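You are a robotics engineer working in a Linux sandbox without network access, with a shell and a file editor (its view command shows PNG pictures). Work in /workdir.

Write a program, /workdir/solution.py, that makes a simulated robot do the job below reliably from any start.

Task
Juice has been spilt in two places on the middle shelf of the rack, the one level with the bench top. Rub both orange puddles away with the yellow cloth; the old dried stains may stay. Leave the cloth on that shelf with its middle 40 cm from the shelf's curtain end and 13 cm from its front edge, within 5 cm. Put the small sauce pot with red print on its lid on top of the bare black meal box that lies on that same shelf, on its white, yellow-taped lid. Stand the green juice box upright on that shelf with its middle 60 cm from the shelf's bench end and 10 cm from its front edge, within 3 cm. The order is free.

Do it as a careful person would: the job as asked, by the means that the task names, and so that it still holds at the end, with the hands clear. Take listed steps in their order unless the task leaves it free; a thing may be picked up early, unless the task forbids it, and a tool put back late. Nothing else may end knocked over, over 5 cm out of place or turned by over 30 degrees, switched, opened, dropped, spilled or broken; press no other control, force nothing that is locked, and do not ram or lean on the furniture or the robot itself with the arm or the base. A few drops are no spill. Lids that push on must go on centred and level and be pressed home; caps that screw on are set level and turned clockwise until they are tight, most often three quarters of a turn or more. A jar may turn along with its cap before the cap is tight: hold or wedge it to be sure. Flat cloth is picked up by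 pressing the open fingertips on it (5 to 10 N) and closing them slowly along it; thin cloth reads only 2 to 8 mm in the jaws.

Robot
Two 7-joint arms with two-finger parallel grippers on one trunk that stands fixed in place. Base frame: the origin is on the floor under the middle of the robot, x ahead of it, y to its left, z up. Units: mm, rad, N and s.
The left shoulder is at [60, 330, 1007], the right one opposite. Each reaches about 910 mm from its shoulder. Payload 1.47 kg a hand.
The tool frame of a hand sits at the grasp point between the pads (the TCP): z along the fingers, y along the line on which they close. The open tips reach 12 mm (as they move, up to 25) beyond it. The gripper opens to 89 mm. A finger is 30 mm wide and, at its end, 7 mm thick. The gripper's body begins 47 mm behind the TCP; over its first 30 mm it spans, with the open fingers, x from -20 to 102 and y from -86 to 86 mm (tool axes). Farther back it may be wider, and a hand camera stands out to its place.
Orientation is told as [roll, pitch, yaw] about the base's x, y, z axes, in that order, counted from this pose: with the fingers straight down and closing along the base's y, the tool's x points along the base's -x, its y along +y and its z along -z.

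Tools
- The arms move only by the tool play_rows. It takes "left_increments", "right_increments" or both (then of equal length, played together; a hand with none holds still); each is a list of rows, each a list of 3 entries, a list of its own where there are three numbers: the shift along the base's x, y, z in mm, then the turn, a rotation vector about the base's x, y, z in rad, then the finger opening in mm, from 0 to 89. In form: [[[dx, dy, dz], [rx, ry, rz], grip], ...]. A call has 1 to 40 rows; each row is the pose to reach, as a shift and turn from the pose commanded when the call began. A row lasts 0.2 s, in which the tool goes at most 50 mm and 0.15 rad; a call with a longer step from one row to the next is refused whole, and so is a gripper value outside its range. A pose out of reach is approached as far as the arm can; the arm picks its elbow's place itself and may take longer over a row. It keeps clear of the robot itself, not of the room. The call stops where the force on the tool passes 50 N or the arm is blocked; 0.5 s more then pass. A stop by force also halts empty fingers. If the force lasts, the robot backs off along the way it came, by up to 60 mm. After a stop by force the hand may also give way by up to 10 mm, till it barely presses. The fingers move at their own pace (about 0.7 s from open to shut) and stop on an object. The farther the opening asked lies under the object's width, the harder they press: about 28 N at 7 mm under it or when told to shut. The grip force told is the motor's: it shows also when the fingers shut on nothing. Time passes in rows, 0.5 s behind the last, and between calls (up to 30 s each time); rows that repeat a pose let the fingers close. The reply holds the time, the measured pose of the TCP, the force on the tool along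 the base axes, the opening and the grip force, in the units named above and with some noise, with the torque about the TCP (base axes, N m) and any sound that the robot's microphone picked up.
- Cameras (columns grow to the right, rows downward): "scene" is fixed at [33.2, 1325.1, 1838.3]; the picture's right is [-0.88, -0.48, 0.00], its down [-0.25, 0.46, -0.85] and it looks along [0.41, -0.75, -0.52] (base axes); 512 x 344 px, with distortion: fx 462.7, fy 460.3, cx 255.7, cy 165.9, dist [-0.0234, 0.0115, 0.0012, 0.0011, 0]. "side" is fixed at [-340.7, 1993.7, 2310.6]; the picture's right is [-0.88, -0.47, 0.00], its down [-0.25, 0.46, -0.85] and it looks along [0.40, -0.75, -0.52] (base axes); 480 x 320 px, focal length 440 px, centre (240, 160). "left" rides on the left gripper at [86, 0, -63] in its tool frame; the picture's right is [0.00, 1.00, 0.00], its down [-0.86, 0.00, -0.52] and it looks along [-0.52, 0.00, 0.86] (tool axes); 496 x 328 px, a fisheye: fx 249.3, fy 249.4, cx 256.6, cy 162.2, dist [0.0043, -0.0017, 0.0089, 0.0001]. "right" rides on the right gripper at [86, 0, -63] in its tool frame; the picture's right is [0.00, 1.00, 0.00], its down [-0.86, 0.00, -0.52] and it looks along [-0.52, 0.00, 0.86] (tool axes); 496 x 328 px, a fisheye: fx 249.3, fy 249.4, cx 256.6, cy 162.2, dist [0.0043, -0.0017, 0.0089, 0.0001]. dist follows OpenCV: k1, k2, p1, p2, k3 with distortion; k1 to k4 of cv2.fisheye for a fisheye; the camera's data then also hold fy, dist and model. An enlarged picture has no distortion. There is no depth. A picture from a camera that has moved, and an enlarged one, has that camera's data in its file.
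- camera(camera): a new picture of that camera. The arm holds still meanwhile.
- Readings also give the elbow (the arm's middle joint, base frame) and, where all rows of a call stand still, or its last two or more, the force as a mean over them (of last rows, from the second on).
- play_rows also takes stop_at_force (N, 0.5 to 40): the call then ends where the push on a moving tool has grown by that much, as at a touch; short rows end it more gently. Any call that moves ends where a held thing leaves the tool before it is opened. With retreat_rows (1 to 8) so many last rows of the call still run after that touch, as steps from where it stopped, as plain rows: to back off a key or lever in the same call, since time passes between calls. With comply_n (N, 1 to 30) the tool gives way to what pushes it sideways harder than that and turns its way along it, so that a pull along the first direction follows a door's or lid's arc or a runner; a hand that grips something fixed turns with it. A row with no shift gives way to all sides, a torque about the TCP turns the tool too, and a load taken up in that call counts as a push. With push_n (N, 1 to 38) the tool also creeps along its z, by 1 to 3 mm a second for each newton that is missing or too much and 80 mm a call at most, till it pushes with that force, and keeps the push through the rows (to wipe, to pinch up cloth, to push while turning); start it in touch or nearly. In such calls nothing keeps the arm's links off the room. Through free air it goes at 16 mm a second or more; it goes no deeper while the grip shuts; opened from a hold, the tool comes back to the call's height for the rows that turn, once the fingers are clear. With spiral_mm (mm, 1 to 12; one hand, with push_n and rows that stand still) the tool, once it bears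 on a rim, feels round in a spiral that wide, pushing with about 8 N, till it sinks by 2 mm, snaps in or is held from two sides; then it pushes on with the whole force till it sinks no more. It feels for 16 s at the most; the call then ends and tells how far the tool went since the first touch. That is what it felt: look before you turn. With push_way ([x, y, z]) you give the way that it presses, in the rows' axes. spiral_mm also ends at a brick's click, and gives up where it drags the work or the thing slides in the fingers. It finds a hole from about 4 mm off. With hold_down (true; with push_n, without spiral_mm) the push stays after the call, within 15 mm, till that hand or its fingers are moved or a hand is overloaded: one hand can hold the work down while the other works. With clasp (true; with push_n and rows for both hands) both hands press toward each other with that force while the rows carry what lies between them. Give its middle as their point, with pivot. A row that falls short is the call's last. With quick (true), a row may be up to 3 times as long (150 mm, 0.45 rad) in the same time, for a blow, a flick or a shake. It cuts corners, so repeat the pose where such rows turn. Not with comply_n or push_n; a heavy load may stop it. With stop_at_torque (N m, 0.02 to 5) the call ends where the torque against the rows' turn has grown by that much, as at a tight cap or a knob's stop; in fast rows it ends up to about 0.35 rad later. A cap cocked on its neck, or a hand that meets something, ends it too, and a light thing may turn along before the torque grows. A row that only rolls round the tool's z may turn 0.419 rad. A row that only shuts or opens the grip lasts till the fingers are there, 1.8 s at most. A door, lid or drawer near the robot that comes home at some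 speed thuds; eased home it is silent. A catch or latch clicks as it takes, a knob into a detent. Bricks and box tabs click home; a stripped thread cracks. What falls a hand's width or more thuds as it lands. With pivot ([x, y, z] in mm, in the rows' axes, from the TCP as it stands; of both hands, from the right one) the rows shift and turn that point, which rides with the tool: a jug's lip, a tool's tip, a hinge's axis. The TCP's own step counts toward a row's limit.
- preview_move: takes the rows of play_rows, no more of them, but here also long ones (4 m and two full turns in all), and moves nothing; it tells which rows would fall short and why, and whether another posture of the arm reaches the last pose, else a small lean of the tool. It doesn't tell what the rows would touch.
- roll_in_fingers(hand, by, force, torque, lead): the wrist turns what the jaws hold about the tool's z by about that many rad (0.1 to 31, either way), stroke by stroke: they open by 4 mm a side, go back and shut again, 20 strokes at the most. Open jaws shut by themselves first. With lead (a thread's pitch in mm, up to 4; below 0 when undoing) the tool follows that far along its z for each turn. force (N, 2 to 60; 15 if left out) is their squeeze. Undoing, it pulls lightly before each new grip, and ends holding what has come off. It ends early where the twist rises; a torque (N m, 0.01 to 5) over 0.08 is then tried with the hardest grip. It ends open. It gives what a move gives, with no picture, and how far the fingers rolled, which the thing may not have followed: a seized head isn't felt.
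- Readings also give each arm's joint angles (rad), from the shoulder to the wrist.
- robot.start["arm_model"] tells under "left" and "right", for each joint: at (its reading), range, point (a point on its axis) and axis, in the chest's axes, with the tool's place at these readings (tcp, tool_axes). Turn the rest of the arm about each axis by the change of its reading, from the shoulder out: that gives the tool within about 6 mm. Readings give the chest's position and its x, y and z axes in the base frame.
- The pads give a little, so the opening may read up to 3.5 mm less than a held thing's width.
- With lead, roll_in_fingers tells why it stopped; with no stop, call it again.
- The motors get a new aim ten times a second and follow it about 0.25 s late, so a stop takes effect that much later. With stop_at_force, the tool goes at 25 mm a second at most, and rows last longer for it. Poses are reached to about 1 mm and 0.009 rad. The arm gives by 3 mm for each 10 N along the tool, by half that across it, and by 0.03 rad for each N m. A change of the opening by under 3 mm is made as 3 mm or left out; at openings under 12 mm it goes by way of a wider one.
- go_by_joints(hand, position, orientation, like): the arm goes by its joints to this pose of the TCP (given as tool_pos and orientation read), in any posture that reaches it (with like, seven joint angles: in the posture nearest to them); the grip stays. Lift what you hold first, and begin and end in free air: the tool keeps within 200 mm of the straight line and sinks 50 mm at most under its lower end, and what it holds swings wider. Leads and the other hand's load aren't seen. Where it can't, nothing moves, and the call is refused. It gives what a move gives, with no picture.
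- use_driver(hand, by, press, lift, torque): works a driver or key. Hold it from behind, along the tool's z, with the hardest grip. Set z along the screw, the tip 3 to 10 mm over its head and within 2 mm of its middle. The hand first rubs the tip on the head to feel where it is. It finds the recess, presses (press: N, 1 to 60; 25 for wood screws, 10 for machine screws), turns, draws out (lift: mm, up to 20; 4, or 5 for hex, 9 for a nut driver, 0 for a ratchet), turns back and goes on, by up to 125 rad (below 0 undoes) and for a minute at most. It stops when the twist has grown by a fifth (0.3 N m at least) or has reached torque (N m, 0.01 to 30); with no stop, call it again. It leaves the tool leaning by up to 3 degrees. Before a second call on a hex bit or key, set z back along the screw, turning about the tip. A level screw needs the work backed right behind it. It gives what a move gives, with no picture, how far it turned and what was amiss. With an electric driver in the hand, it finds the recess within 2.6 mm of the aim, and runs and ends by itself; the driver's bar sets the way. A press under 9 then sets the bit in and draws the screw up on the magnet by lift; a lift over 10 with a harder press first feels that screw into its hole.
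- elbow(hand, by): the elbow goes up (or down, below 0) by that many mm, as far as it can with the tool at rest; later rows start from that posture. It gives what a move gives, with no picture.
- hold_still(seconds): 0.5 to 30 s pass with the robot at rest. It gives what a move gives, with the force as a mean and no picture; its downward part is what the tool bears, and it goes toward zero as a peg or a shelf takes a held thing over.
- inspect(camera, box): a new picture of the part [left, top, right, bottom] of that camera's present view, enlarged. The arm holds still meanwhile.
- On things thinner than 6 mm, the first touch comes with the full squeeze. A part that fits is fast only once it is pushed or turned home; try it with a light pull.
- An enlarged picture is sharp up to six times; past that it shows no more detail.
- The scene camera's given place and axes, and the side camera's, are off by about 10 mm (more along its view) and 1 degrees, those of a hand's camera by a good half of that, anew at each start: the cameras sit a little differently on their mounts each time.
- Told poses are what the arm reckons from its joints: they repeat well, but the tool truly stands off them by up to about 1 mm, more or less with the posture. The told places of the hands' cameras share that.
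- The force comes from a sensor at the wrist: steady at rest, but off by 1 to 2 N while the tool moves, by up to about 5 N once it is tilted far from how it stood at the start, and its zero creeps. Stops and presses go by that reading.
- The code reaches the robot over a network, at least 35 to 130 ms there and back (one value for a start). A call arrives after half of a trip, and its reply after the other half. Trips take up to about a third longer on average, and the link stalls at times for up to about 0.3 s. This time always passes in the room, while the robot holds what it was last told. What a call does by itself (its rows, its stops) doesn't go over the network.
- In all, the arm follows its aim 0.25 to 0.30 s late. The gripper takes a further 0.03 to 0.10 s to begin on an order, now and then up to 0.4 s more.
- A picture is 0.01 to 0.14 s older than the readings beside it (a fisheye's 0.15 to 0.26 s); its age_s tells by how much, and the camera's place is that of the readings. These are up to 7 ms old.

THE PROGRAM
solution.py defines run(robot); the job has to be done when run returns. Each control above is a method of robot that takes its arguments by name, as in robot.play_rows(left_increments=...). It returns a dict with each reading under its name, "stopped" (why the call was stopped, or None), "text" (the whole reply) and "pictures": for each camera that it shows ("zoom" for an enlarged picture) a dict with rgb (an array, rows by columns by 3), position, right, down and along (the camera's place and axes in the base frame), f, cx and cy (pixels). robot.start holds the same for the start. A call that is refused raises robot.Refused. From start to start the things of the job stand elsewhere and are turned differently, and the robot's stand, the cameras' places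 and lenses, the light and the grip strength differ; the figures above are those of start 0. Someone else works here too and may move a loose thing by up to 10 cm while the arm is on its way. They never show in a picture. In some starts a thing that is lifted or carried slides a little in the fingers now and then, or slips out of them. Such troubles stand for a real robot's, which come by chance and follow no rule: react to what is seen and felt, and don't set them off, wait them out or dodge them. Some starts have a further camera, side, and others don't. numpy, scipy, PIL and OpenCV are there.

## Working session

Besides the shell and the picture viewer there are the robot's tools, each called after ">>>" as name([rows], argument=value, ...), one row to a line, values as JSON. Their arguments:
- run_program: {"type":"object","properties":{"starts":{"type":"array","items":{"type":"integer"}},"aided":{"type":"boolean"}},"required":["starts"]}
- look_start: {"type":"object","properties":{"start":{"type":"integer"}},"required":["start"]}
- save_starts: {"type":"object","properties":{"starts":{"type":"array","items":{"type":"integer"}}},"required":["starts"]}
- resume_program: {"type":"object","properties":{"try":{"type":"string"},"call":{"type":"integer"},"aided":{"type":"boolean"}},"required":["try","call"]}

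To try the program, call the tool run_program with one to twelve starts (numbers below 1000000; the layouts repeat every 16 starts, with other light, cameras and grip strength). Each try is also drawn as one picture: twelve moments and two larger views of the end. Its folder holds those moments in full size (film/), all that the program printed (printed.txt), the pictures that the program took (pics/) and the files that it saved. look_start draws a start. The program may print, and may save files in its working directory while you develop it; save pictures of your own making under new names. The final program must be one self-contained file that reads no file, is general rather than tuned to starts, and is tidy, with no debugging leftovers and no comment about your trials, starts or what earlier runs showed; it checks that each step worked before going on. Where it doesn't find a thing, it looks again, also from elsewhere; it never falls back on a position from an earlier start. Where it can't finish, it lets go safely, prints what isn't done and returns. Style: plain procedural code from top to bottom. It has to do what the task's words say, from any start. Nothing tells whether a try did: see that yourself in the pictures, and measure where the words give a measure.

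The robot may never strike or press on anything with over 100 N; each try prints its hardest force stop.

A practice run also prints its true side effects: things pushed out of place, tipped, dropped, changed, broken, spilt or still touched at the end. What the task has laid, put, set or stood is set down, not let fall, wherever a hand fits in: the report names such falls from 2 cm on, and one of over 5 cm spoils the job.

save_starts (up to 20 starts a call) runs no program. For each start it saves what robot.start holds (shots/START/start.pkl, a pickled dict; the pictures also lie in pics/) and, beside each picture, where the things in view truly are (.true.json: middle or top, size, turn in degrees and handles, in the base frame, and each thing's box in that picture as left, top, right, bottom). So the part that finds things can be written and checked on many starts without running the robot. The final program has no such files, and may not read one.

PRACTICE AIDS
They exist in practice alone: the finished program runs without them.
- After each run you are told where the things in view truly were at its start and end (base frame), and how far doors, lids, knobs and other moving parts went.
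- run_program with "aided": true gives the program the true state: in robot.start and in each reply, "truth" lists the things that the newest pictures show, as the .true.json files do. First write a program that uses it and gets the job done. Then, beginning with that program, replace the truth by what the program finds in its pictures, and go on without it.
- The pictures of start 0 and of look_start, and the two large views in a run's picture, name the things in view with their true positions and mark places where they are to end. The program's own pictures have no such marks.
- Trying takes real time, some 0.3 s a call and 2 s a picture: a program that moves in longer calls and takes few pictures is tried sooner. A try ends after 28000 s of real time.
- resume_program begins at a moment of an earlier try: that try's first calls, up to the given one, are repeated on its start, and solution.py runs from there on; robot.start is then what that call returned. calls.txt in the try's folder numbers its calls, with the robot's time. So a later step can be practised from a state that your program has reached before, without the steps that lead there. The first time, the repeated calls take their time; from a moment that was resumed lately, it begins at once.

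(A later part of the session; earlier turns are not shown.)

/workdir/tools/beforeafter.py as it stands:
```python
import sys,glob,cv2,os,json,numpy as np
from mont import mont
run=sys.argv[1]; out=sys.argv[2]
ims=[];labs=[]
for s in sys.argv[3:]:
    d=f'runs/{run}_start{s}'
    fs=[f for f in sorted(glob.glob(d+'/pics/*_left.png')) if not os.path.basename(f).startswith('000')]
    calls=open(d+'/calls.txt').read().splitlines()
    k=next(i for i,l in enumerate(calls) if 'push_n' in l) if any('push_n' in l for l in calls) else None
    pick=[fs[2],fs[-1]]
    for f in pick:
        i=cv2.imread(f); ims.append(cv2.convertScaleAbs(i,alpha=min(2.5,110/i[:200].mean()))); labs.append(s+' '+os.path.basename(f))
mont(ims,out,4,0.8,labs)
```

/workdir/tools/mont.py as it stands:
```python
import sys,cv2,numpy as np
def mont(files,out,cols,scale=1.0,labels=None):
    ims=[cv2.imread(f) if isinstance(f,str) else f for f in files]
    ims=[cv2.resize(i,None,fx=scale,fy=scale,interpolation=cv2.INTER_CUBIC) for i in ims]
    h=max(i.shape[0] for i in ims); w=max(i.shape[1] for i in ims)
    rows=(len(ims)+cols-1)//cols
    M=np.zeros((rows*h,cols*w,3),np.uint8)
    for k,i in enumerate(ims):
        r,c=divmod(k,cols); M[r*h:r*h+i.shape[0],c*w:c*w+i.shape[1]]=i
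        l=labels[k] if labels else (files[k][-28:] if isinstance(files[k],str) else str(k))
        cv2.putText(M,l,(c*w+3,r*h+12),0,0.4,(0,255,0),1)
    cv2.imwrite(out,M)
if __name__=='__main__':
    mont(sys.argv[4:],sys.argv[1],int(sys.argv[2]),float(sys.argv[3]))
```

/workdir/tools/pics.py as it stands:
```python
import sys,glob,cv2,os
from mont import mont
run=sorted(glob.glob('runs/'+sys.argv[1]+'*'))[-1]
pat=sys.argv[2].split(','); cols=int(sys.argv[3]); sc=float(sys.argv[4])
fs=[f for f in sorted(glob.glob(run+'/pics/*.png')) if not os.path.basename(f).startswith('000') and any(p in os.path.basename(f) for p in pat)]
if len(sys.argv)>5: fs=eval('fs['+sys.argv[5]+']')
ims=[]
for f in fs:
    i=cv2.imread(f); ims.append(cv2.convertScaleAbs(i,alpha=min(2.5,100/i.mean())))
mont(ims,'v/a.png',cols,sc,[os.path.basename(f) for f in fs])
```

View /workdir/v/s130.png

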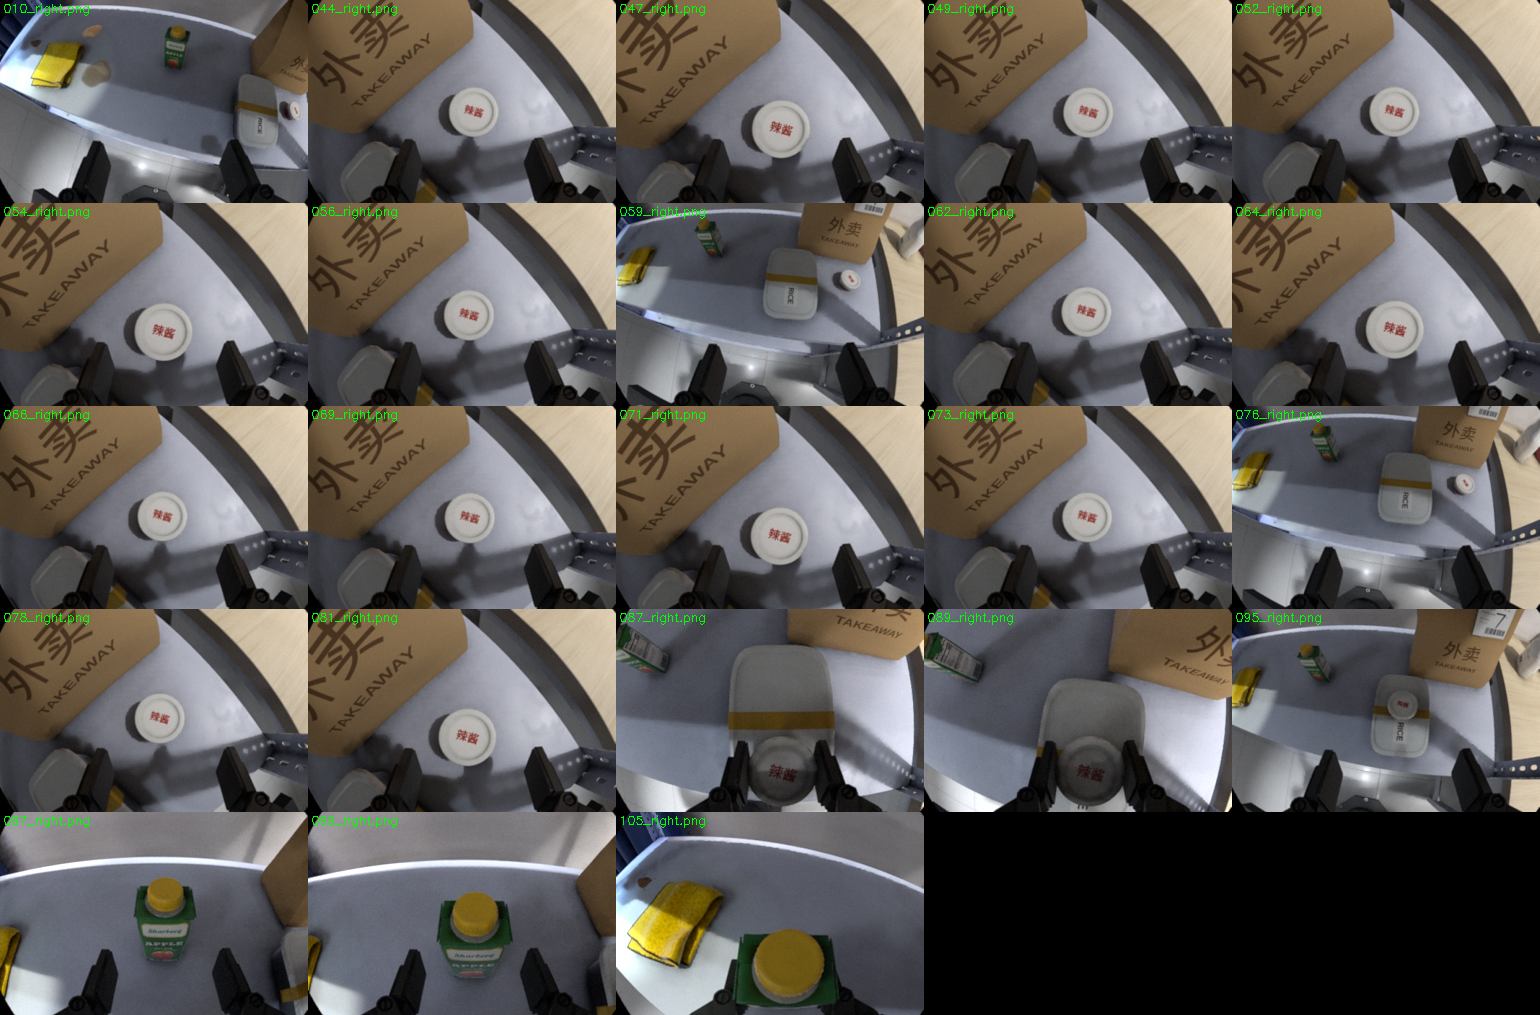

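>>> run_program(starts=[141,142,143,144,145,146,147,148,149,150,151,152], aided=false)

```text
start 141: the program ran to its end; ended at 195 s after 79 calls; force stops 0; side effects: none; picture: runs/026_start141/film.png
truly, at the start (base frame, mm): cleaning cloth middle [620.0, 599.0, 921.0], its own corners [[541.0, 667.0, 912.0], [538.0, 653.0, 918.0], [531.0, 654.0, 923.0], [550.0, 667.0, 930.0]], 29% lying open; middle rack shelf top [709.0, 400.0, 909.0], turned -90.0 degrees; chilli sauce pot middle [546.0, 271.0, 925.0], turned 34.0 degrees; taped box of rice middle [615.0, 1.0, 934.0], turned 179.0 degrees; juice box middle [700.0, 260.0, 968.0], turned -90.0 degrees; order slip middle [529.0, 578.0, 1456.0], its own corners [[500.0, 586.0, 1334.0], [500.0, 524.0, 1339.0], [576.0, 564.0, 1577.0], [575.0, 623.0, 1572.0]], 37% lying open; bag of order two middle [585.0, 502.0, 1474.0]; bag of order one middle [595.0, 192.0, 1481.0]; lid middle [700.0, 260.0, 1025.0], turned -90.0 degrees; order slip middle [549.0, 294.0, 1479.0], its own corners [[504.0, 339.0, 1351.0], [496.0, 277.0, 1358.0], [591.0, 256.0, 1605.0], [599.0, 312.0, 1593.0]], 44% lying open
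truly, at the end (base frame, mm): cleaning cloth middle [632.0, 601.0, 925.0], its own corners [[556.0, 664.0, 912.0], [552.0, 651.0, 917.0], [546.0, 656.0, 922.0], [567.0, 670.0, 926.0]], 23% lying open; middle rack shelf top [709.0, 400.0, 909.0], turned -90.0 degrees; chilli sauce pot middle [613.0, 3.0, 976.0], turned 22.0 degrees; taped box of rice middle [615.0, 1.0, 934.0], turned 179.0 degrees; juice box middle [599.0, 399.0, 968.0], turned -86.0 degrees; lid middle [599.0, 399.0, 1025.0], turned -86.0 degrees; order slip middle [549.0, 294.0, 1479.0], its own corners [[504.0, 339.0, 1351.0], [496.0, 277.0, 1358.0], [591.0, 256.0, 1605.0], [599.0, 312.0, 1593.0]], 44% lying open; bag of order two middle [585.0, 502.0, 1474.0]; order slip middle [529.0, 578.0, 1456.0], its own corners [[500.0, 586.0, 1334.0], [500.0, 524.0, 1339.0], [576.0, 564.0, 1577.0], [575.0, 623.0, 1572.0]], 37% lying open; bag of order one middle [595.0, 192.0, 1481.0]
truly, parts that move: spray bottle trigger turns from 0 (shut) to 20 (open) degrees: -0 at the start, -0 to -0 on the way, -0 at the end

start 142: the program ran to its end; ended at 178 s after 80 calls; force stops 0; side effects: none; picture: runs/026_start142/film.png
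truly, at the start (base frame, mm): cleaning cloth middle [720.0, 399.0, 921.0], its own corners [[641.0, 467.0, 912.0], [638.0, 453.0, 918.0], [631.0, 454.0, 923.0], [650.0, 467.0, 930.0]], 29% lying open; middle rack shelf top [809.0, 200.0, 909.0], turned -90.0 degrees; chilli sauce pot middle [670.0, 113.0, 925.0], turned 30.0 degrees; taped box of rice middle [679.0, -220.0, 934.0], turned -172.0 degrees; juice box middle [800.0, 60.0, 968.0], turned -90.0 degrees; bag of order one middle [695.0, -8.0, 1481.0]; order slip middle [649.0, 94.0, 1479.0], its own corners [[604.0, 139.0, 1351.0], [596.0, 77.0, 1358.0], [691.0, 56.0, 1605.0], [698.0, 112.0, 1593.0]], 44% lying open; order slip middle [629.0, 378.0, 1456.0], its own corners [[600.0, 386.0, 1334.0], [600.0, 324.0, 1339.0], [676.0, 364.0, 1577.0], [675.0, 423.0, 1572.0]], 37% lying open; bag of order two middle [685.0, 302.0, 1474.0]
truly, at the end (base frame, mm): cleaning cloth middle [730.0, 401.0, 925.0], its own corners [[648.0, 462.0, 912.0], [649.0, 447.0, 918.0], [642.0, 453.0, 923.0], [667.0, 472.0, 926.0]], 24% lying open; middle rack shelf top [809.0, 200.0, 909.0], turned -90.0 degrees; chilli sauce pot middle [681.0, -220.0, 976.0], turned 21.0 degrees; taped box of rice middle [679.0, -220.0, 934.0], turned -172.0 degrees; juice box middle [697.0, 199.0, 968.0], turned -76.0 degrees; lid middle [697.0, 199.0, 1025.0], turned -76.0 degrees; order slip middle [629.0, 378.0, 1456.0], its own corners [[600.0, 386.0, 1334.0], [600.0, 324.0, 1339.0], [676.0, 364.0, 1577.0], [675.0, 423.0, 1572.0]], 37% lying open

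start 143: the program ran to its end; ended at 170 s after 77 calls; force stops 0; side effects: none; picture: runs/026_start143/film.png
truly, at the start (base frame, mm): cleaning cloth middle [720.0, 499.0, 921.0], its own corners [[641.0, 567.0, 912.0], [638.0, 553.0, 918.0], [631.0, 554.0, 923.0], [650.0, 567.0, 930.0]], 29% lying open; middle rack shelf top [809.0, 300.0, 909.0], turned -90.0 degrees; chilli sauce pot middle [655.0, -137.0, 925.0], turned -175.0 degrees; taped box of rice middle [721.0, 5.0, 934.0], turned 154.0 degrees; juice box middle [800.0, 160.0, 968.0], turned -90.0 degrees; order slip middle [649.0, 194.0, 1479.0], its own corners [[604.0, 239.0, 1351.0], [596.0, 177.0, 1358.0], [691.0, 156.0, 1605.0], [698.0, 212.0, 1593.0]], 44% lying open; lid middle [800.0, 160.0, 1025.0], turned -90.0 degrees
truly, at the end (base frame, mm): cleaning cloth middle [735.0, 502.0, 922.0], its own corners [[662.0, 574.0, 912.0], [657.0, 560.0, 918.0], [648.0, 562.0, 923.0], [666.0, 575.0, 930.0]], 27% lying open; middle rack shelf top [809.0, 300.0, 909.0], turned -90.0 degrees; chilli sauce pot middle [725.0, 5.0, 976.0], turned -159.0 degrees; taped box of rice middle [721.0, 5.0, 934.0], turned 154.0 degrees; juice box middle [698.0, 298.0, 968.0], turned -93.0 degrees; lid middle [698.0, 298.0, 1025.0], turned -93.0 degrees; order slip middle [629.0, 478.0, 1456.0], its own corners [[600.0, 486.0, 1334.0], [600.0, 424.0, 1339.0], [676.0, 464.0, 1577.0], [675.0, 523.0, 1572.0]], 37% lying open

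start 144: the program ran to its end; ended at 146 s after 65 calls; force stops 0; side effects: none; picture: runs/026_start144/film.png
truly, at the start (base frame, mm): cleaning cloth middle [670.0, 449.0, 921.0], its own corners [[591.0, 517.0, 912.0], [588.0, 503.0, 918.0], [581.0, 504.0, 923.0], [600.0, 517.0, 930.0]], 29% lying open; middle rack shelf top [759.0, 250.0, 909.0], turned -90.0 degrees; chilli sauce pot middle [683.0, -247.0, 925.0], turned 129.0 degrees; taped box of rice middle [630.0, -10.0, 934.0], turned -90.0 degrees; juice box middle [750.0, 110.0, 968.0], turned -90.0 degrees; order slip middle [579.0, 428.0, 1456.0], its own corners [[550.0, 436.0, 1334.0], [550.0, 374.0, 1339.0], [626.0, 414.0, 1577.0], [625.0, 473.0, 1572.0]], 37% lying open; bag of order two middle [635.0, 352.0, 1474.0]; order slip middle [599.0, 144.0, 1479.0], its own corners [[554.0, 189.0, 1351.0], [546.0, 127.0, 1358.0], [641.0, 106.0, 1605.0], [648.0, 162.0, 1593.0]], 44% lying open; bag of order one middle [645.0, 42.0, 1481.0]; lid middle [750.0, 110.0, 1025.0], turned -90.0 degrees
truly, at the end (base frame, mm): cleaning cloth middle [685.0, 451.0, 923.0], its own corners [[613.0, 520.0, 912.0], [607.0, 507.0, 918.0], [600.0, 508.0, 923.0], [620.0, 525.0, 929.0]], 25% lying open; middle rack shelf top [759.0, 250.0, 909.0], turned -90.0 degrees; chilli sauce pot middle [630.0, -11.0, 976.0], turned 152.0 degrees; taped box of rice middle [630.0, -10.0, 934.0], turned -90.0 degrees; juice box middle [649.0, 249.0, 968.0], turned -87.0 degrees; lid middle [649.0, 249.0, 1025.0], turned -87.0 degrees; order slip middle [579.0, 428.0, 1456.0], its own corners [[550.0, 436.0, 1334.0], [550.0, 374.0, 1339.0], [626.0, 414.0, 1577.0], [625.0, 473.0, 1572.0]],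 37% lying open; bag of order two middle [635.0, 352.0, 1474.0]
truly, parts that move: spray bottle trigger turns from 0 (shut) to 20 (open) degrees: -0 at the start, -0 to -0 on the way, -0 at the end

start 145: the program ran to its end; ended at 160 s after 72 calls; force stops 0; side effects: none; picture: runs/026_start145/film.png
truly, at the start (base frame, mm): cleaning cloth middle [670.0, 350.0, 921.0], its own corners [[591.0, 417.0, 912.0], [588.0, 403.0, 918.0], [580.0, 404.0, 923.0], [600.0, 418.0, 930.0]], 29% lying open; middle rack shelf top [759.0, 150.0, 909.0], turned -90.0 degrees; chilli sauce pot middle [845.0, -121.0, 925.0], turned 62.0 degrees; taped box of rice middle [670.0, -268.0, 934.0], turned -34.0 degrees; juice box middle [750.0, 10.0, 968.0], turned -90.0 degrees; order slip middle [579.0, 329.0, 1456.0], its own corners [[550.0, 336.0, 1334.0], [550.0, 274.0, 1339.0], [626.0, 314.0, 1577.0], [625.0, 373.0, 1572.0]], 37% lying open; bag of order two middle [635.0, 252.0, 1474.0]; bag of order one middle [645.0, -57.0, 1481.0]; lid middle [750.0, 10.0, 1025.0], turned -90.0 degrees; order slip middle [599.0, 44.0, 1479.0], its own corners [[554.0, 89.0, 1351.0], [546.0, 27.0, 1358.0], [641.0, 6.0, 1605.0], [648.0, 62.0, 1593.0]], 44% lying open
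truly, at the end (base frame, mm): cleaning cloth middle [681.0, 349.0, 929.0], its own corners [[607.0, 413.0, 912.0], [604.0, 398.0, 917.0], [596.0, 401.0, 921.0], [619.0, 414.0, 923.0]], 22% lying open; middle rack shelf top [759.0, 150.0, 909.0], turned -90.0 degrees; chilli sauce pot middle [670.0, -268.0, 976.0], turned 86.0 degrees; taped box of rice middle [670.0, -268.0, 934.0], turned -34.0 degrees; juice box middle [649.0, 150.0, 968.0], turned -76.0 degrees; order slip middle [579.0, 329.0, 1456.0], its own corners [[550.0, 336.0, 1334.0], [550.0, 274.0, 1339.0], [626.0, 314.0, 1577.0], [625.0, 373.0, 1572.0]], 37% lying open; lid middle [649.0, 150.0, 1025.0], turned -76.0 degrees; bag of order two middle [635.0, 252.0, 1474.0]

start 146: the program ran to its end; ended at 207 s after 97 calls; force stops 0; side effects: none; picture: runs/026_start146/film.png
truly, at the start (base frame, mm): cleaning cloth middle [620.0, 399.0, 921.0], its own corners [[541.0, 467.0, 912.0], [538.0, 453.0, 918.0], [531.0, 454.0, 923.0], [550.0, 467.0, 930.0]], 29% lying open; middle rack shelf top [709.0, 200.0, 909.0], turned -90.0 degrees; chilli sauce pot middle [652.0, -298.0, 925.0], turned -146.0 degrees; taped box of rice middle [614.0, -155.0, 934.0], turned -177.0 degrees; juice box middle [700.0, 60.0, 968.0], turned -90.0 degrees; order slip middle [529.0, 378.0, 1456.0], its own corners [[500.0, 386.0, 1334.0], [500.0, 324.0, 1339.0], [576.0, 364.0, 1577.0], [575.0, 423.0, 1572.0]], 37% lying open; order slip middle [549.0, 94.0, 1479.0], its own corners [[504.0, 139.0, 1351.0], [496.0, 77.0, 1358.0], [591.0, 56.0, 1605.0], [598.0, 112.0, 1593.0]], 44% lying open; bag of order two middle [585.0, 302.0, 1474.0]; bag of order one middle [595.0, -8.0,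 1481.0]; lid middle [700.0, 60.0, 1025.0], turned -90.0 degrees
truly, at the end (base frame, mm): cleaning cloth middle [634.0, 399.0, 924.0], its own corners [[564.0, 470.0, 912.0], [558.0, 458.0, 917.0], [550.0, 457.0, 923.0], [571.0, 473.0, 929.0]], 26% lying open; middle rack shelf top [709.0, 200.0, 909.0], turned -90.0 degrees; chilli sauce pot middle [614.0, -157.0, 976.0], turned -95.0 degrees; taped box of rice middle [614.0, -155.0, 934.0], turned -177.0 degrees; juice box middle [598.0, 200.0, 968.0], turned -74.0 degrees; lid middle [598.0, 200.0, 1025.0], turned -74.0 degrees; order slip middle [529.0, 378.0, 1456.0], its own corners [[500.0, 386.0, 1334.0], [500.0, 324.0, 1339.0], [576.0, 364.0, 1577.0], [575.0, 423.0, 1572.0]], 37% lying open; bag of order two middle [585.0, 302.0, 1474.0]; order label middle [763.0, -302.0, 1106.0], its own corners [[740.0, -264.0, 1069.0], [757.0, -340.0, 1069.0], [781.0, -340.0, 1144.0], [778.0, -262.0, 1144.0]], 59% lying open; bag of order three middle [574.0, 609.0, 1476.0]
truly, parts that move: spray bottle trigger turns from 0 (shut) to 20 (open) degrees: -0 at the start, -0 to -0 on the way, -0 at the end

start 147: the program ran to its end; ended at 168 s after 68 calls; force stops 0; side effects: none; picture: runs/026_start147/film.png
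truly, at the start (base frame, mm): cleaning cloth middle [620.0, 399.0, 921.0], its own corners [[541.0, 467.0, 912.0], [538.0, 453.0, 918.0], [531.0, 454.0, 923.0], [550.0, 467.0, 930.0]], 29% lying open; middle rack shelf top [709.0, 200.0, 909.0], turned -90.0 degrees; chilli sauce pot middle [787.0, -34.0, 925.0], turned 146.0 degrees; taped box of rice middle [572.0, -177.0, 934.0], turned 49.0 degrees; juice box middle [700.0, 60.0, 968.0], turned -90.0 degrees; order slip middle [529.0, 378.0, 1456.0], its own corners [[500.0, 386.0, 1334.0], [500.0, 324.0, 1339.0], [576.0, 364.0, 1577.0], [575.0, 423.0, 1572.0]], 37% lying open; bag of order two middle [585.0, 302.0, 1474.0]; lid middle [700.0, 60.0, 1025.0], turned -90.0 degrees; bag of order one middle [595.0, -8.0, 1481.0]; order slip middle [549.0, 94.0, 1479.0], its own corners [[504.0, 139.0, 1351.0], [496.0, 77.0, 1358.0], [591.0, 56.0, 1605.0], [598.0, 112.0, 1593.0]], 44% lying open
truly, at the end (base frame, mm): cleaning cloth middle [632.0, 402.0, 923.0], its own corners [[558.0, 470.0, 912.0], [554.0, 458.0, 918.0], [546.0, 459.0, 923.0], [567.0, 476.0, 929.0]], 25% lying open; middle rack shelf top [709.0, 200.0, 909.0], turned -90.0 degrees; chilli sauce pot middle [573.0, -177.0, 976.0], turned 117.0 degrees; taped box of rice middle [572.0, -177.0, 934.0], turned 49.0 degrees; juice box middle [597.0, 200.0, 968.0], turned -70.0 degrees; lid middle [597.0, 200.0, 1025.0], turned -70.0 degrees; order slip middle [529.0, 378.0, 1456.0], its own corners [[500.0, 386.0, 1334.0], [500.0, 324.0, 1339.0], [576.0, 364.0, 1577.0], [575.0, 423.0, 1572.0]], 37% lying open; bag of order two middle [585.0, 302.0, 1474.0]; order label middle [763.0, -302.0, 1106.0], its own corners [[740.0, -264.0, 1069.0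], [757.0, -340.0, 1069.0], [781.0, -340.0, 1144.0], [778.0, -262.0, 1144.0]], 59% lying open; bag of order three middle [574.0, 609.0, 1476.0]

start 148: the program ran to its end; ended at 164 s after 66 calls; force stops 0; side effects: none; picture: runs/026_start148/film.png
truly, at the start (base frame, mm): cleaning cloth middle [620.0, 199.0, 921.0], its own corners [[541.0, 267.0, 912.0], [538.0, 253.0, 918.0], [530.0, 254.0, 923.0], [550.0, 267.0, 930.0]], 29% lying open; middle rack shelf top [709.0, 0.0, 909.0], turned -90.0 degrees; chilli sauce pot middle [863.0, -102.0, 925.0], turned -128.0 degrees; taped box of rice middle [656.0, -267.0, 934.0], turned -20.0 degrees; juice box middle [700.0, -140.0, 968.0], turned -90.0 degrees; order slip middle [529.0, 178.0, 1456.0], its own corners [[500.0, 186.0, 1334.0], [500.0, 124.0, 1339.0], [576.0, 164.0, 1577.0], [575.0, 223.0, 1572.0]], 37% lying open; order slip middle [549.0, -106.0, 1479.0], its own corners [[504.0, -61.0, 1351.0], [496.0, -123.0, 1358.0], [591.0, -144.0, 1605.0], [598.0, -88.0, 1593.0]], 44% lying open; bag of order one middle [595.0, -208.0, 1481.0]; lid middle [700.0, -140.0, 1025.0], turned -90.0 degrees; bag of order two middle [585.0, 102.0, 1474.0]; bag of order three middle [574.0, 409.0, 1476.0]; order slip middle [520.0, 512.0, 1421.0], its own corners [[497.0, 549.0, 1272.0], [496.0, 490.0, 1259.0], [566.0, 480.0, 1578.0], [567.0, 546.0, 1577.0]], 27% lying open
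truly, at the end (base frame, mm): cleaning cloth middle [631.0, 202.0, 925.0], its own corners [[555.0, 267.0, 912.0], [551.0, 252.0, 917.0], [544.0, 257.0, 922.0], [566.0, 270.0, 926.0]], 23% lying open; middle rack shelf top [709.0, 0.0, 909.0], turned -90.0 degrees; chilli sauce pot middle [656.0, -268.0, 976.0], turned -107.0 degrees; taped box of rice middle [656.0, -267.0, 934.0], turned -20.0 degrees; juice box middle [599.0, 2.0, 968.0], turned -72.0 degrees; order slip middle [520.0, 512.0, 1421.0], its own corners [[497.0, 549.0, 1272.0], [496.0, 490.0, 1259.0], [566.0, 480.0, 1578.0], [567.0, 546.0, 1577.0]], 27% lying open; bag of order three middle [574.0, 409.0, 1476.0]; order slip middle [529.0, 178.0, 1456.0], its own corners [[500.0, 186.0, 1334.0], [500.0, 124.0, 1339.0], [576.0, 164.0, 1577.0], [575.0, 223.0, 1572.0]], 37% lying open; bag of order one middle [595.0, -208.0, 1481.0]; order label middle [763.0, -502.0, 1106.0], its own corners [[740.0, -464.0, 1069.0], [757.0, -540.0, 1069.0], [781.0, -540.0, 1144.0], [778.0, -462.0, 1144.0]], 59% lying open

start 149: the program ran to its end; ended at 157 s after 68 calls; force stops 0; side effects: none; picture: runs/026_start149/film.png
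truly, at the start (base frame, mm): cleaning cloth middle [670.0, 449.0, 921.0], its own corners [[591.0, 517.0, 912.0], [588.0, 503.0, 918.0], [581.0, 504.0, 923.0], [600.0, 517.0, 930.0]], 29% lying open; middle rack shelf top [759.0, 250.0, 909.0], turned -90.0 degrees; chilli sauce pot middle [727.0, -150.0, 925.0], turned -96.0 degrees; taped box of rice middle [608.0, -148.0, 934.0], turned 75.0 degrees; juice box middle [750.0, 110.0, 968.0], turned -90.0 degrees; order slip middle [579.0, 428.0, 1456.0], its own corners [[550.0, 436.0, 1334.0], [550.0, 374.0, 1339.0], [626.0, 414.0, 1577.0], [625.0, 473.0, 1572.0]], 37% lying open; bag of order two middle [635.0, 352.0, 1474.0]; bag of order one middle [645.0, 42.0, 1481.0]; order slip middle [599.0, 144.0, 1479.0], its own corners [[554.0, 189.0, 1351.0], [546.0, 127.0, 1358.0], [641.0, 106.0, 1605.0], [648.0, 162.0, 1593.0]], 44% lying open; lid middle [750.0, 110.0, 1025.0], turned -90.0 degrees; bag of order three middle [624.0, 659.0, 1476.0]
truly, at the end (base frame, mm): cleaning cloth middle [683.0, 450.0, 923.0], its own corners [[606.0, 516.0, 912.0], [602.0, 502.0, 918.0], [595.0, 504.0, 924.0], [616.0, 522.0, 929.0]], 26% lying open; middle rack shelf top [759.0, 250.0, 909.0], turned -90.0 degrees; chilli sauce pot middle [611.0, -150.0, 976.0], turned -75.0 degrees; taped box of rice middle [608.0, -148.0, 934.0], turned 75.0 degrees; juice box middle [648.0, 247.0, 968.0], turned -64.0 degrees; lid middle [648.0, 247.0, 1025.0], turned -64.0 degrees; order slip middle [579.0, 428.0, 1456.0], its own corners [[550.0, 436.0, 1334.0], [550.0, 374.0, 1339.0], [626.0, 414.0, 1577.0], [625.0, 473.0, 1572.0]], 37% lying open; bag of order two middle [635.0, 352.0, 1474.0]

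start 150: the program ran to its end; ended at 163 s after 64 calls; force stops 0; side effects: none; picture: runs/026_start150/film.png
truly, at the start (base frame, mm): cleaning cloth middle [620.0, 500.0, 921.0], its own corners [[541.0, 567.0, 912.0], [538.0, 553.0, 918.0], [530.0, 554.0, 923.0], [550.0, 568.0, 930.0]], 29% lying open; middle rack shelf top [709.0, 300.0, 909.0], turned -90.0 degrees; chilli sauce pot middle [753.0, 26.0, 925.0], turned -145.0 degrees; taped box of rice middle [558.0, 157.0, 934.0], turned 91.0 degrees; juice box middle [700.0, 160.0, 968.0], turned -90.0 degrees; order slip middle [529.0, 479.0, 1456.0], its own corners [[500.0, 486.0, 1334.0], [500.0, 424.0, 1339.0], [576.0, 464.0, 1577.0], [575.0, 523.0, 1572.0]], 37% lying open; bag of order two middle [585.0, 402.0, 1474.0]; bag of order one middle [595.0, 93.0, 1481.0]; order slip middle [549.0, 194.0, 1479.0], its own corners [[504.0, 239.0, 1351.0], [496.0, 177.0, 1358.0], [591.0, 156.0, 1605.0], [598.0, 212.0, 1593.0]], 44% lying open; bag of order three middle [574.0, 709.0, 1476.0]
truly, at the end (base frame, mm): cleaning cloth middle [631.0, 494.0, 930.0], its own corners [[562.0, 545.0, 912.0], [557.0, 535.0, 914.0], [547.0, 540.0, 923.0], [568.0, 553.0, 919.0]], 21% lying open; middle rack shelf top [709.0, 300.0, 909.0], turned -90.0 degrees; chilli sauce pot middle [557.0, 161.0, 976.0], turned -142.0 degrees; taped box of rice middle [558.0, 157.0, 934.0], turned 91.0 degrees; juice box middle [597.0, 299.0, 968.0], turned -19.0 degrees; lid middle [597.0, 299.0, 1025.0], turned -19.0 degrees; order slip middle [529.0, 479.0, 1456.0], its own corners [[500.0, 486.0, 1334.0], [500.0, 424.0, 1339.0], [576.0, 464.0, 1577.0], [575.0, 523.0, 1572.0]], 37% lying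 open; bag of order two middle [585.0, 402.0, 1474.0]; order slip middle [549.0, 194.0, 1479.0], its own corners [[504.0, 239.0, 1351.0], [496.0, 177.0, 1358.0], [591.0, 156.0, 1605.0], [598.0, 212.0, 1593.0]], 44% lying open; order label middle [763.0, -201.0, 1106.0], its own corners [[741.0, -164.0, 1069.0], [757.0, -240.0, 1069.0], [781.0, -240.0, 1144.0], [778.0, -162.0, 1144.0]], 59% lying open

start 151: the program ran to its end; ended at 163 s after 74 calls; force stops 0; side effects: none; picture: runs/026_start151/film.png
truly, at the start (base frame, mm): cleaning cloth middle [720.0, 499.0, 921.0], its own corners [[641.0, 567.0, 912.0], [638.0, 553.0, 918.0], [631.0, 554.0, 923.0], [650.0, 567.0, 930.0]], 29% lying open; middle rack shelf top [809.0, 300.0, 909.0], turned -90.0 degrees; chilli sauce pot middle [704.0, -129.0, 925.0], turned -12.0 degrees; taped box of rice middle [680.0, 40.0, 934.0], turned -90.0 degrees; juice box middle [800.0, 160.0, 968.0], turned -90.0 degrees; order slip middle [629.0, 478.0, 1456.0], its own corners [[600.0, 486.0, 1334.0], [600.0, 424.0, 1339.0], [676.0, 464.0, 1577.0], [675.0, 523.0, 1572.0]], 37% lying open; bag of order two middle [685.0, 402.0, 1474.0]; order slip middle [649.0, 194.0, 1479.0], its own corners [[604.0, 239.0, 1351.0], [596.0, 177.0, 1358.0], [691.0, 156.0, 1605.0], [698.0, 212.0, 1593.0]], 44% lying open
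truly, at the end (base frame, mm): cleaning cloth middle [735.0, 498.0, 923.0], its own corners [[663.0, 568.0, 912.0], [658.0, 555.0, 918.0], [650.0, 556.0, 923.0], [669.0, 573.0, 929.0]], 25% lying open; middle rack shelf top [809.0, 300.0, 909.0], turned -90.0 degrees; chilli sauce pot middle [678.0, 37.0, 976.0], turned 45.0 degrees; taped box of rice middle [680.0, 40.0, 934.0], turned -90.0 degrees; juice box middle [699.0, 296.0, 968.0], turned -93.0 degrees; lid middle [699.0, 296.0, 1025.0], turned -93.0 degrees; order slip middle [629.0, 478.0, 1456.0], its own corners [[600.0, 486.0, 1334.0], [600.0, 424.0, 1339.0], [676.0, 464.0, 1577.0], [675.0, 523.0, 1572.0]], 37% lying open

start 152: the program ran to its end; ended at 191 s after 90 calls; force stops 0; side effects: none; picture: runs/026_start152/film.png
truly, at the start (base frame, mm): cleaning cloth middle [620.0, 300.0, 921.0], its own corners [[541.0, 367.0, 912.0], [538.0, 353.0, 918.0], [530.0, 354.0, 923.0], [550.0, 368.0, 930.0]], 29% lying open; middle rack shelf top [709.0, 100.0, 909.0], turned -90.0 degrees; chilli sauce pot middle [735.0, -202.0, 925.0], turned -3.0 degrees; taped box of rice middle [585.0, -225.0, 934.0], turned 177.0 degrees; juice box middle [700.0, -40.0, 968.0], turned -90.0 degrees; order slip middle [529.0, 279.0, 1456.0], its own corners [[500.0, 286.0, 1334.0], [500.0, 224.0, 1339.0], [576.0, 264.0, 1577.0], [575.0, 323.0, 1572.0]], 37% lying open; lid middle [700.0, -40.0, 1025.0], turned -90.0 degrees; bag of order two middle [585.0, 202.0, 1474.0]; order slip middle [549.0, -6.0, 1479.0], its own corners [[504.0, 39.0, 1351.0], [496.0, -23.0, 1358.0], [591.0, -44.0, 1605.0], [598.0, 12.0, 1593.0]], 44% lying open; bag of order one middle [595.0, -107.0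, 1481.0]
truly, at the end (base frame, mm): cleaning cloth middle [634.0, 300.0, 922.0], its own corners [[564.0, 372.0, 912.0], [559.0, 360.0, 918.0], [551.0, 360.0, 923.0], [569.0, 376.0, 929.0]], 26% lying open; middle rack shelf top [709.0, 100.0, 909.0], turned -90.0 degrees; chilli sauce pot middle [586.0, -226.0, 976.0], turned 33.0 degrees; taped box of rice middle [585.0, -225.0, 934.0], turned 177.0 degrees; juice box middle [598.0, 99.0, 968.0], turned -76.0 degrees; order slip middle [529.0, 279.0, 1456.0], its own corners [[500.0, 286.0, 1334.0], [500.0, 224.0, 1339.0], [576.0, 264.0, 1577.0], [575.0, 323.0, 1572.0]], 37% lying open; lid middle [598.0, 99.0, 1025.0], turned -76.0 degrees; order slip middle [520.0, 612.0, 1421.0], its own corners [[497.0, 650.0, 1272.0], [496.0, 590.0, 1259.0], [566.0, 581.0, 1578.0], [567.0, 646.0, 1577.0]], 27% lying open; bag of order three middle [574.0, 509.0, 1476.0]; bag of order two middle [585.0, 202.0, 1474.0]; order label middle [763.0, -401.0, 1106.0], its own corners [[741.0, -364.0, 1069.0], [757.0, -440.0, 1069.0], [781.0, -440.0, 1144.0], [778.0, -362.0, 1144.0]], 59% lying open
```

```bash
cd /workdir && for s in $(seq 141 152); do echo -n "$s:[$(cat runs/026_start$s/printed.txt | head -5)] "; done; echo; python3 tools/beforeafter.py 026 v/ba3.png 141 142 143 144 145 146; python3 tools/beforeafter.py 026 v/ba4.png 147 148 149 150 151 152; python3 tools/beforeafter.py 023 v/ba5.png 117 118 119 120 121 122;  python3 tools/beforeafter.py 023 v/ba6.png 123 124 125 126 127 128; md5sum solution.py runs/025_start129/solution.py runs/026_start152/solution.py
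```

```text
141:[] 142:[] 143:[] 144:[] 145:[] 146:[] 147:[] 148:[] 149:[] 150:[] 151:[] 152:[] 
10d8d4303f119c1c47f291a0d848942e  solution.py
10d8d4303f119c1c47f291a0d848942e  runs/025_start129/solution.py
10d8d4303f119c1c47f291a0d848942e  runs/026_start152/solution.py
```

View /workdir/v/ba3.png

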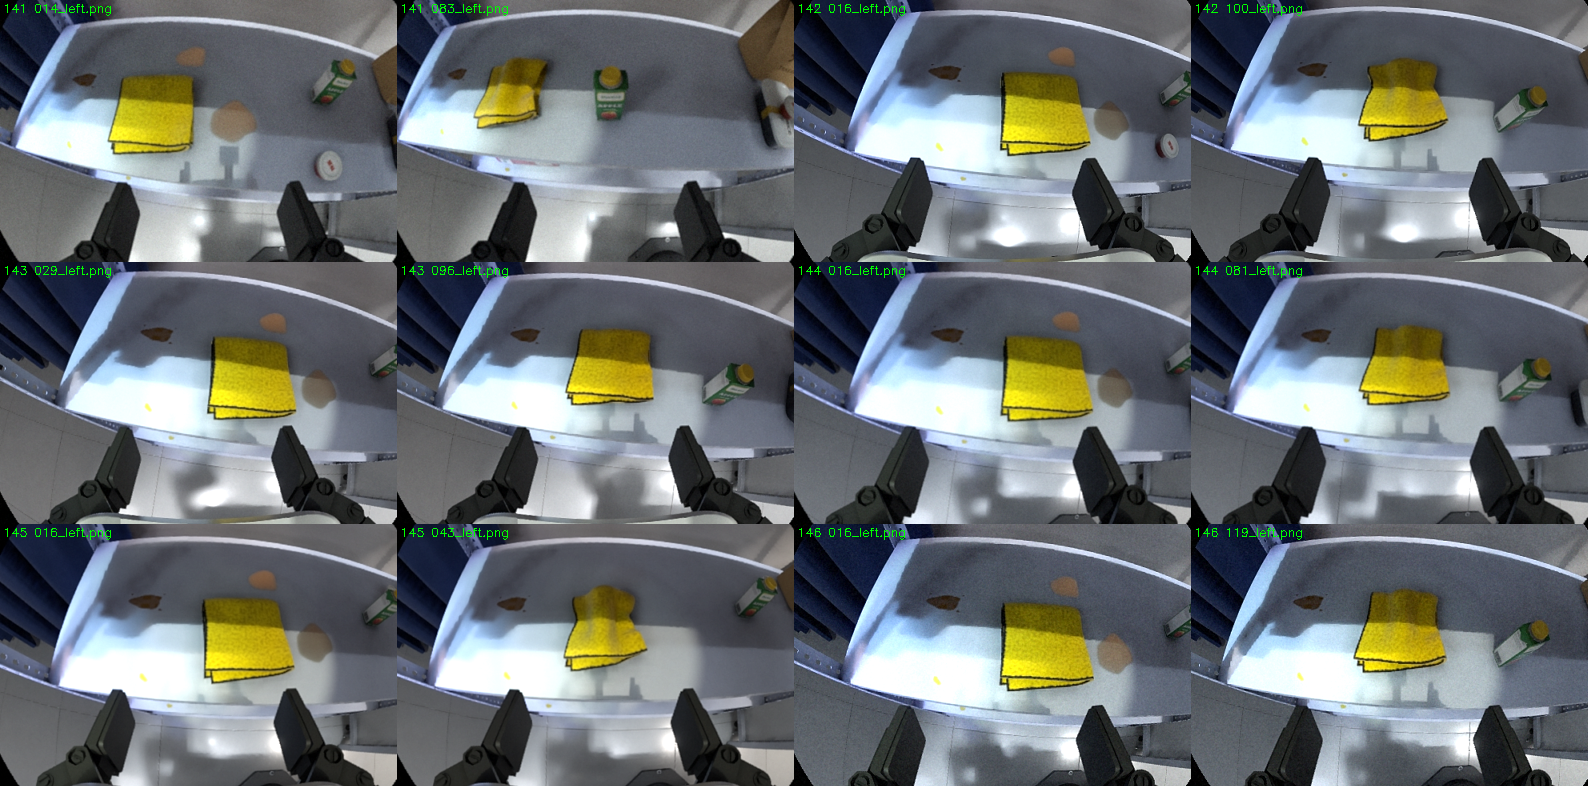

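View /workdir/v/ba4.png

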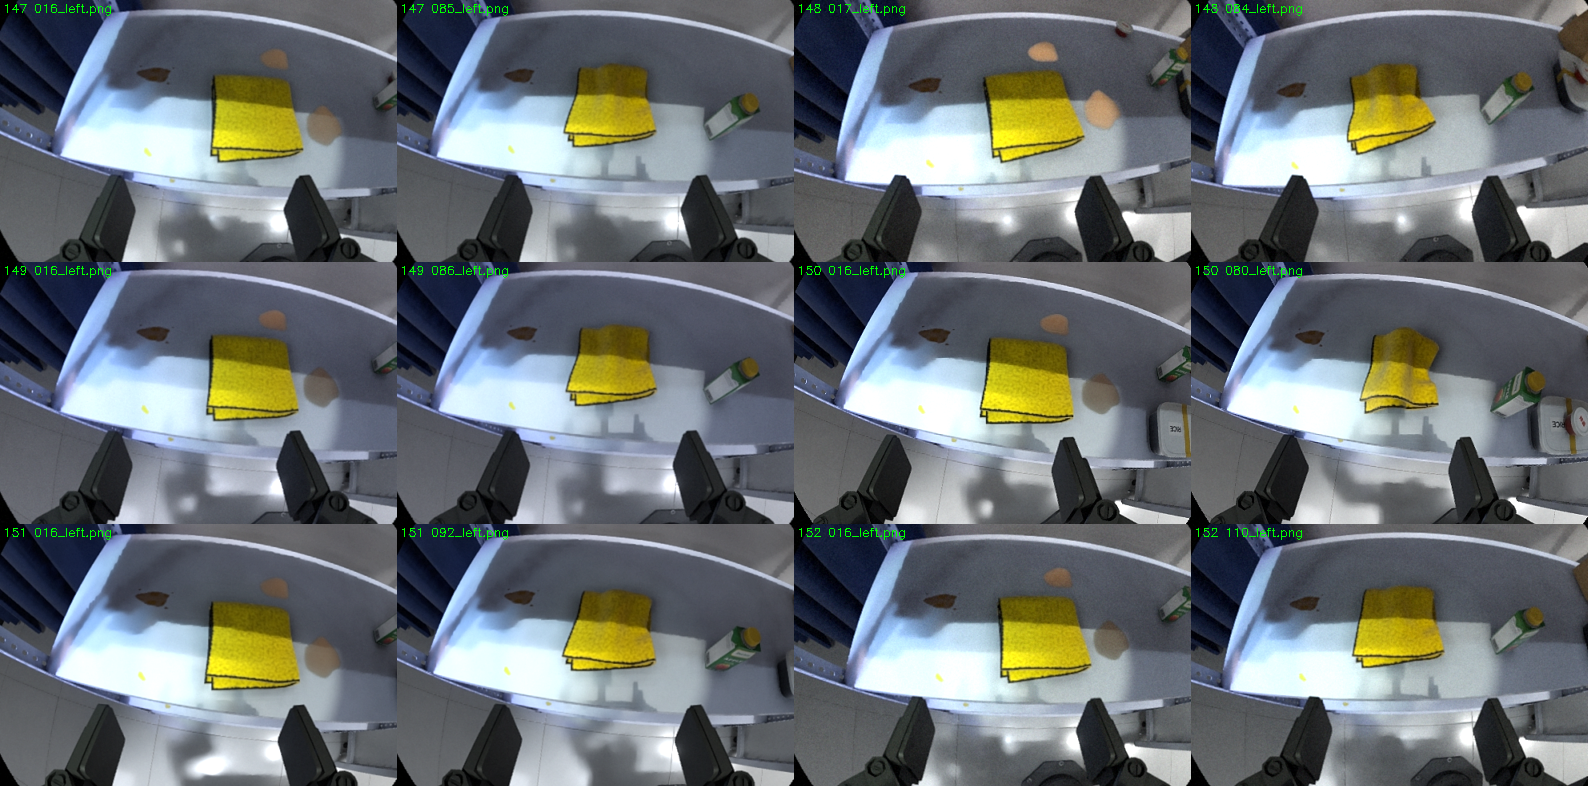

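```bash
cd /workdir && python3 - <<'E'
import glob
for d in sorted(glob.glob('runs/025_start*')+glob.glob('runs/026_start*')):
    L=open(d+'/calls.txt').read().splitlines()
    print(d[-3:], ''.join({'camera':'c','play_rows':'p','go_by_joints':'j'}.get(l.split()[3],'?') for l in L), [l for l in L if len(l.split())>4][:3])
E
python3 tools/pics.py 026_start152 right 5 0.62 '2:27'; cp v/a.png v/s152.png; python3 tools/pics.py 026_start146 right 5 0.62 '2:27'; cp v/a.png v/s146.png
```

```text
129 jjccpcpcppcpcppcpcppcpcpppppppppppcppcpcppppcpcppppcpcpcppppcppppcpcpcpjpcp []
130 jjccpcpcppcpcpcpcppppppppppcpcpjpcpcpcpcpcpcpcpcpcpcpcpcpcpcpcpcppppcpcppppcpcpcppppcppppjjjjjjjjjjpcpcpcp []
131 jjccpcpcppcpcpcpcppppppppppcpcpjpcpcppppcpcppppcpcpcppppcppppjpcpcpcp []
132 jjccpcpcppcpcpcpcpppppppppppcppcpcppppcpcppppcpcpcppppcppppcpcpjpcp []
133 jjccpcpcppcpcpcpcpppppppppppcpcpjpcpcppppcpcppppcpcpcppppcpppppcpcpcp []
134 jjccpcpcppcpcpcpcpppppppppppcpcpcppppcpcppppcpcpcppppcppppcpcpcp []
135 jjccpcpcpjjjjjjjjjjpcpcpcpcppppppppppcpcppcpcppppcpcppppcpjpcpcppppcppppcpcpcp []
136 jjccpcpcppcpcpcpcpppppppppppcpjpcpcppppcpcppppcpcpcppppcppppjjjjjjjjjjpcpcpcp []
137 jjccpcpcppcpcpcpcppppppppppcpcpcpcpppppcpcppppcpcpcppppcppppcpcpcp []
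138 jjccpcpcppcpcppcppcpcppppppppppcpcpjpcpcpcpcppppcpcppppcpcpcppppcpppppcpcpcp []
139 jjccpcpcppcpcpcpcpppppppppppcpcppcpcpcppppcpcppppcpcpcppppcppppcpcpcppcp []
140 jjccpcpcppcpcpcpcpppppppppppcpjpcpcppppcpcppppcpcpcppppcppppcpcppcp []
141 jjccpcppcpcpcpcpcpcpcpppppppppppcpcpcppppcpcppppcpcpcppppcppppcpcpjjjjjjjjjjpcp []
142 jjccpcpcppcpcpcpcpppppppppppcpcpcpcppppcpcpppppcpcpcppppcppppcpcpcpjjjjjjjjjjpcp []
143 jjccpcpcpjjjjjjjjjjpcpcpcpcppppppppppcpcppcpcppppcpcppppcppcpcppppcppppcpcpcp []
144 jjccpcpcppcpcpcpcppppppppppcpcpcpcppppcpcppppcpcpcppppcppppcpcpcp []
145 jjccpcpcppcpcppcppcpcpppppppppppcpjpcpcpcppppcpcppppcpcpcppppcppppcpcpcp []
146 jjccpcpcppcpcppcpcppcpcpppppppppppcpjpcpcpcpcpcpcpcpcpcppppcpcppppcpcpcppppcppppjjjjjjjjjjpcpcpcp []
147 jjccpcpcppcpcpcpcpppppppppppcpjpcpcppppcpcppppcpcpcppppcppppjpcpcpcp []
148 jjccpcpcppcpcpcpcpppppppppppcppcpcppppcpcppppcpcpcppppcppppcpcppcp []
149 jjccpcpcppcpcpcpcppppppppppcpcpjpcpcppppcpcppppcpcpcppppcpppppcpcpcp []
150 jjccpcpcppcpcpcpcpppppppppppcpcpcppppcpcppppcpcpcppppcppppcpcpcp []
151 jjccpcpcppcpcpcpcpppppppppppcpjpcpcpcpcpcppppcpcppppcpjpcpcppppcppppcpcpcp []
152 jjccpcpcppcpcpcpcpppppppppppcppcpcpppppppcpcpcppppcpcppppcpcpcppppcppppcpcpcpjjjjjjjjjjpcp []
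```

View /workdir/v/s152.png

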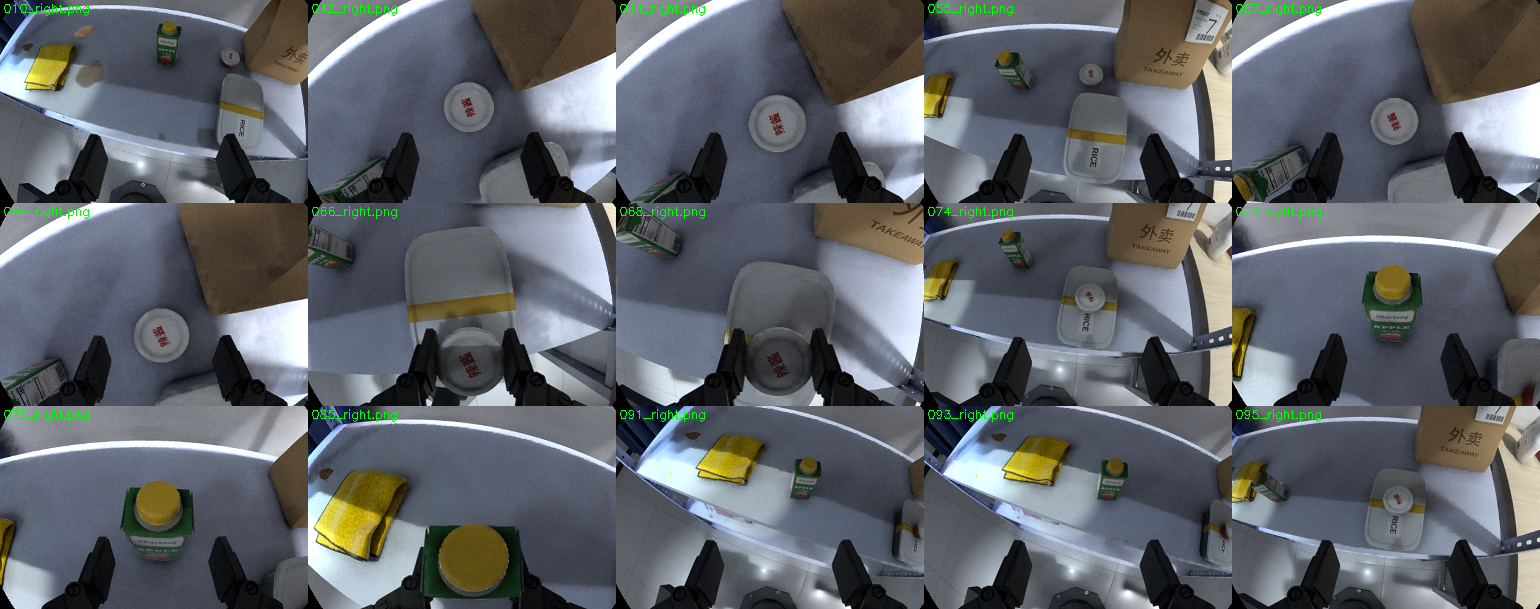

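```bash
cd /workdir && sed -n 30,58p runs/026_start152/calls.txt; ls runs/026_start152/film; cat runs/026_start152/pics/055_right.json | head -c 600; echo; for s in 025_start137; do sed -n 28,46p runs/$s/calls.txt; done; echo; sed -n 30,50p runs/026_start142/calls.txt
```

```text
30 80.7 s play_rows
31 84.0 s play_rows
32 84.1 s camera
33 85.6 s play_rows
34 85.6 s camera
35 88.4 s play_rows
36 89.6 s play_rows
37 90.8 s play_rows
38 97.6 s play_rows
39 98.8 s play_rows
40 100.4 s play_rows
41 103.3 s play_rows
42 103.3 s camera
43 107.7 s play_rows
44 107.7 s camera
45 109.2 s play_rows
46 109.4 s camera
47 112.1 s play_rows
48 113.3 s play_rows
49 114.5 s play_rows
50 123.6 s play_rows
51 123.7 s camera
52 125.5 s play_rows
53 125.5 s camera
54 128.6 s play_rows
55 129.8 s play_rows
56 131.4 s play_rows
57 134.3 s play_rows
58 134.3 s camera
00_0s.png
01_19s.png
02_34s.png
03_49s.png
04_67s.png
05_81s.png
06_103s.png
07_124s.png
08_140s.png
09_160s.png
10_180s.png
11_191s.png
{"position": [550.2, -205.6, 1236.3], "right": [0.1014, -0.9949, -0.0004], "down": [-0.9331, -0.095, -0.3468], "along": [0.3449, 0.0355, -0.9379], "f": 249.3, "cx": 256.6, "cy": 162.2, "fy": 249.4, "dist": [0.0043, -0.0017, 0.0089, 0.0001], "model": "fisheye", "age_s": 0.177}
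28 74.9 s camera
29 78.0 s play_rows
30 78.0 s camera
31 82.8 s play_rows
32 82.8 s camera
33 84.4 s play_rows
34 84.4 s camera
35 87.2 s play_rows
36 89.6 s play_rows
37 90.8 s play_rows
38 110.0 s play_rows
39 114.6 s play_rows
40 114.6 s camera
41 116.8 s play_rows
42 116.9 s camera
43 119.5 s play_rows
44 120.7 s play_rows
45 122.4 s play_rows
46 124.4 s play_rows

30 84.7 s play_rows
31 84.7 s camera
32 88.7 s play_rows
33 88.8 s camera
34 90.7 s play_rows
35 90.7 s camera
36 93.6 s play_rows
37 95.4 s play_rows
38 96.6 s play_rows
39 104.1 s play_rows
40 104.2 s camera
41 105.9 s play_rows
42 106.0 s camera
43 109.3 s play_rows
44 110.3 s play_rows
45 111.9 s play_rows
46 116.2 s play_rows
47 118.5 s play_rows
48 118.7 s camera
49 122.7 s play_rows
50 122.7 s camera
```

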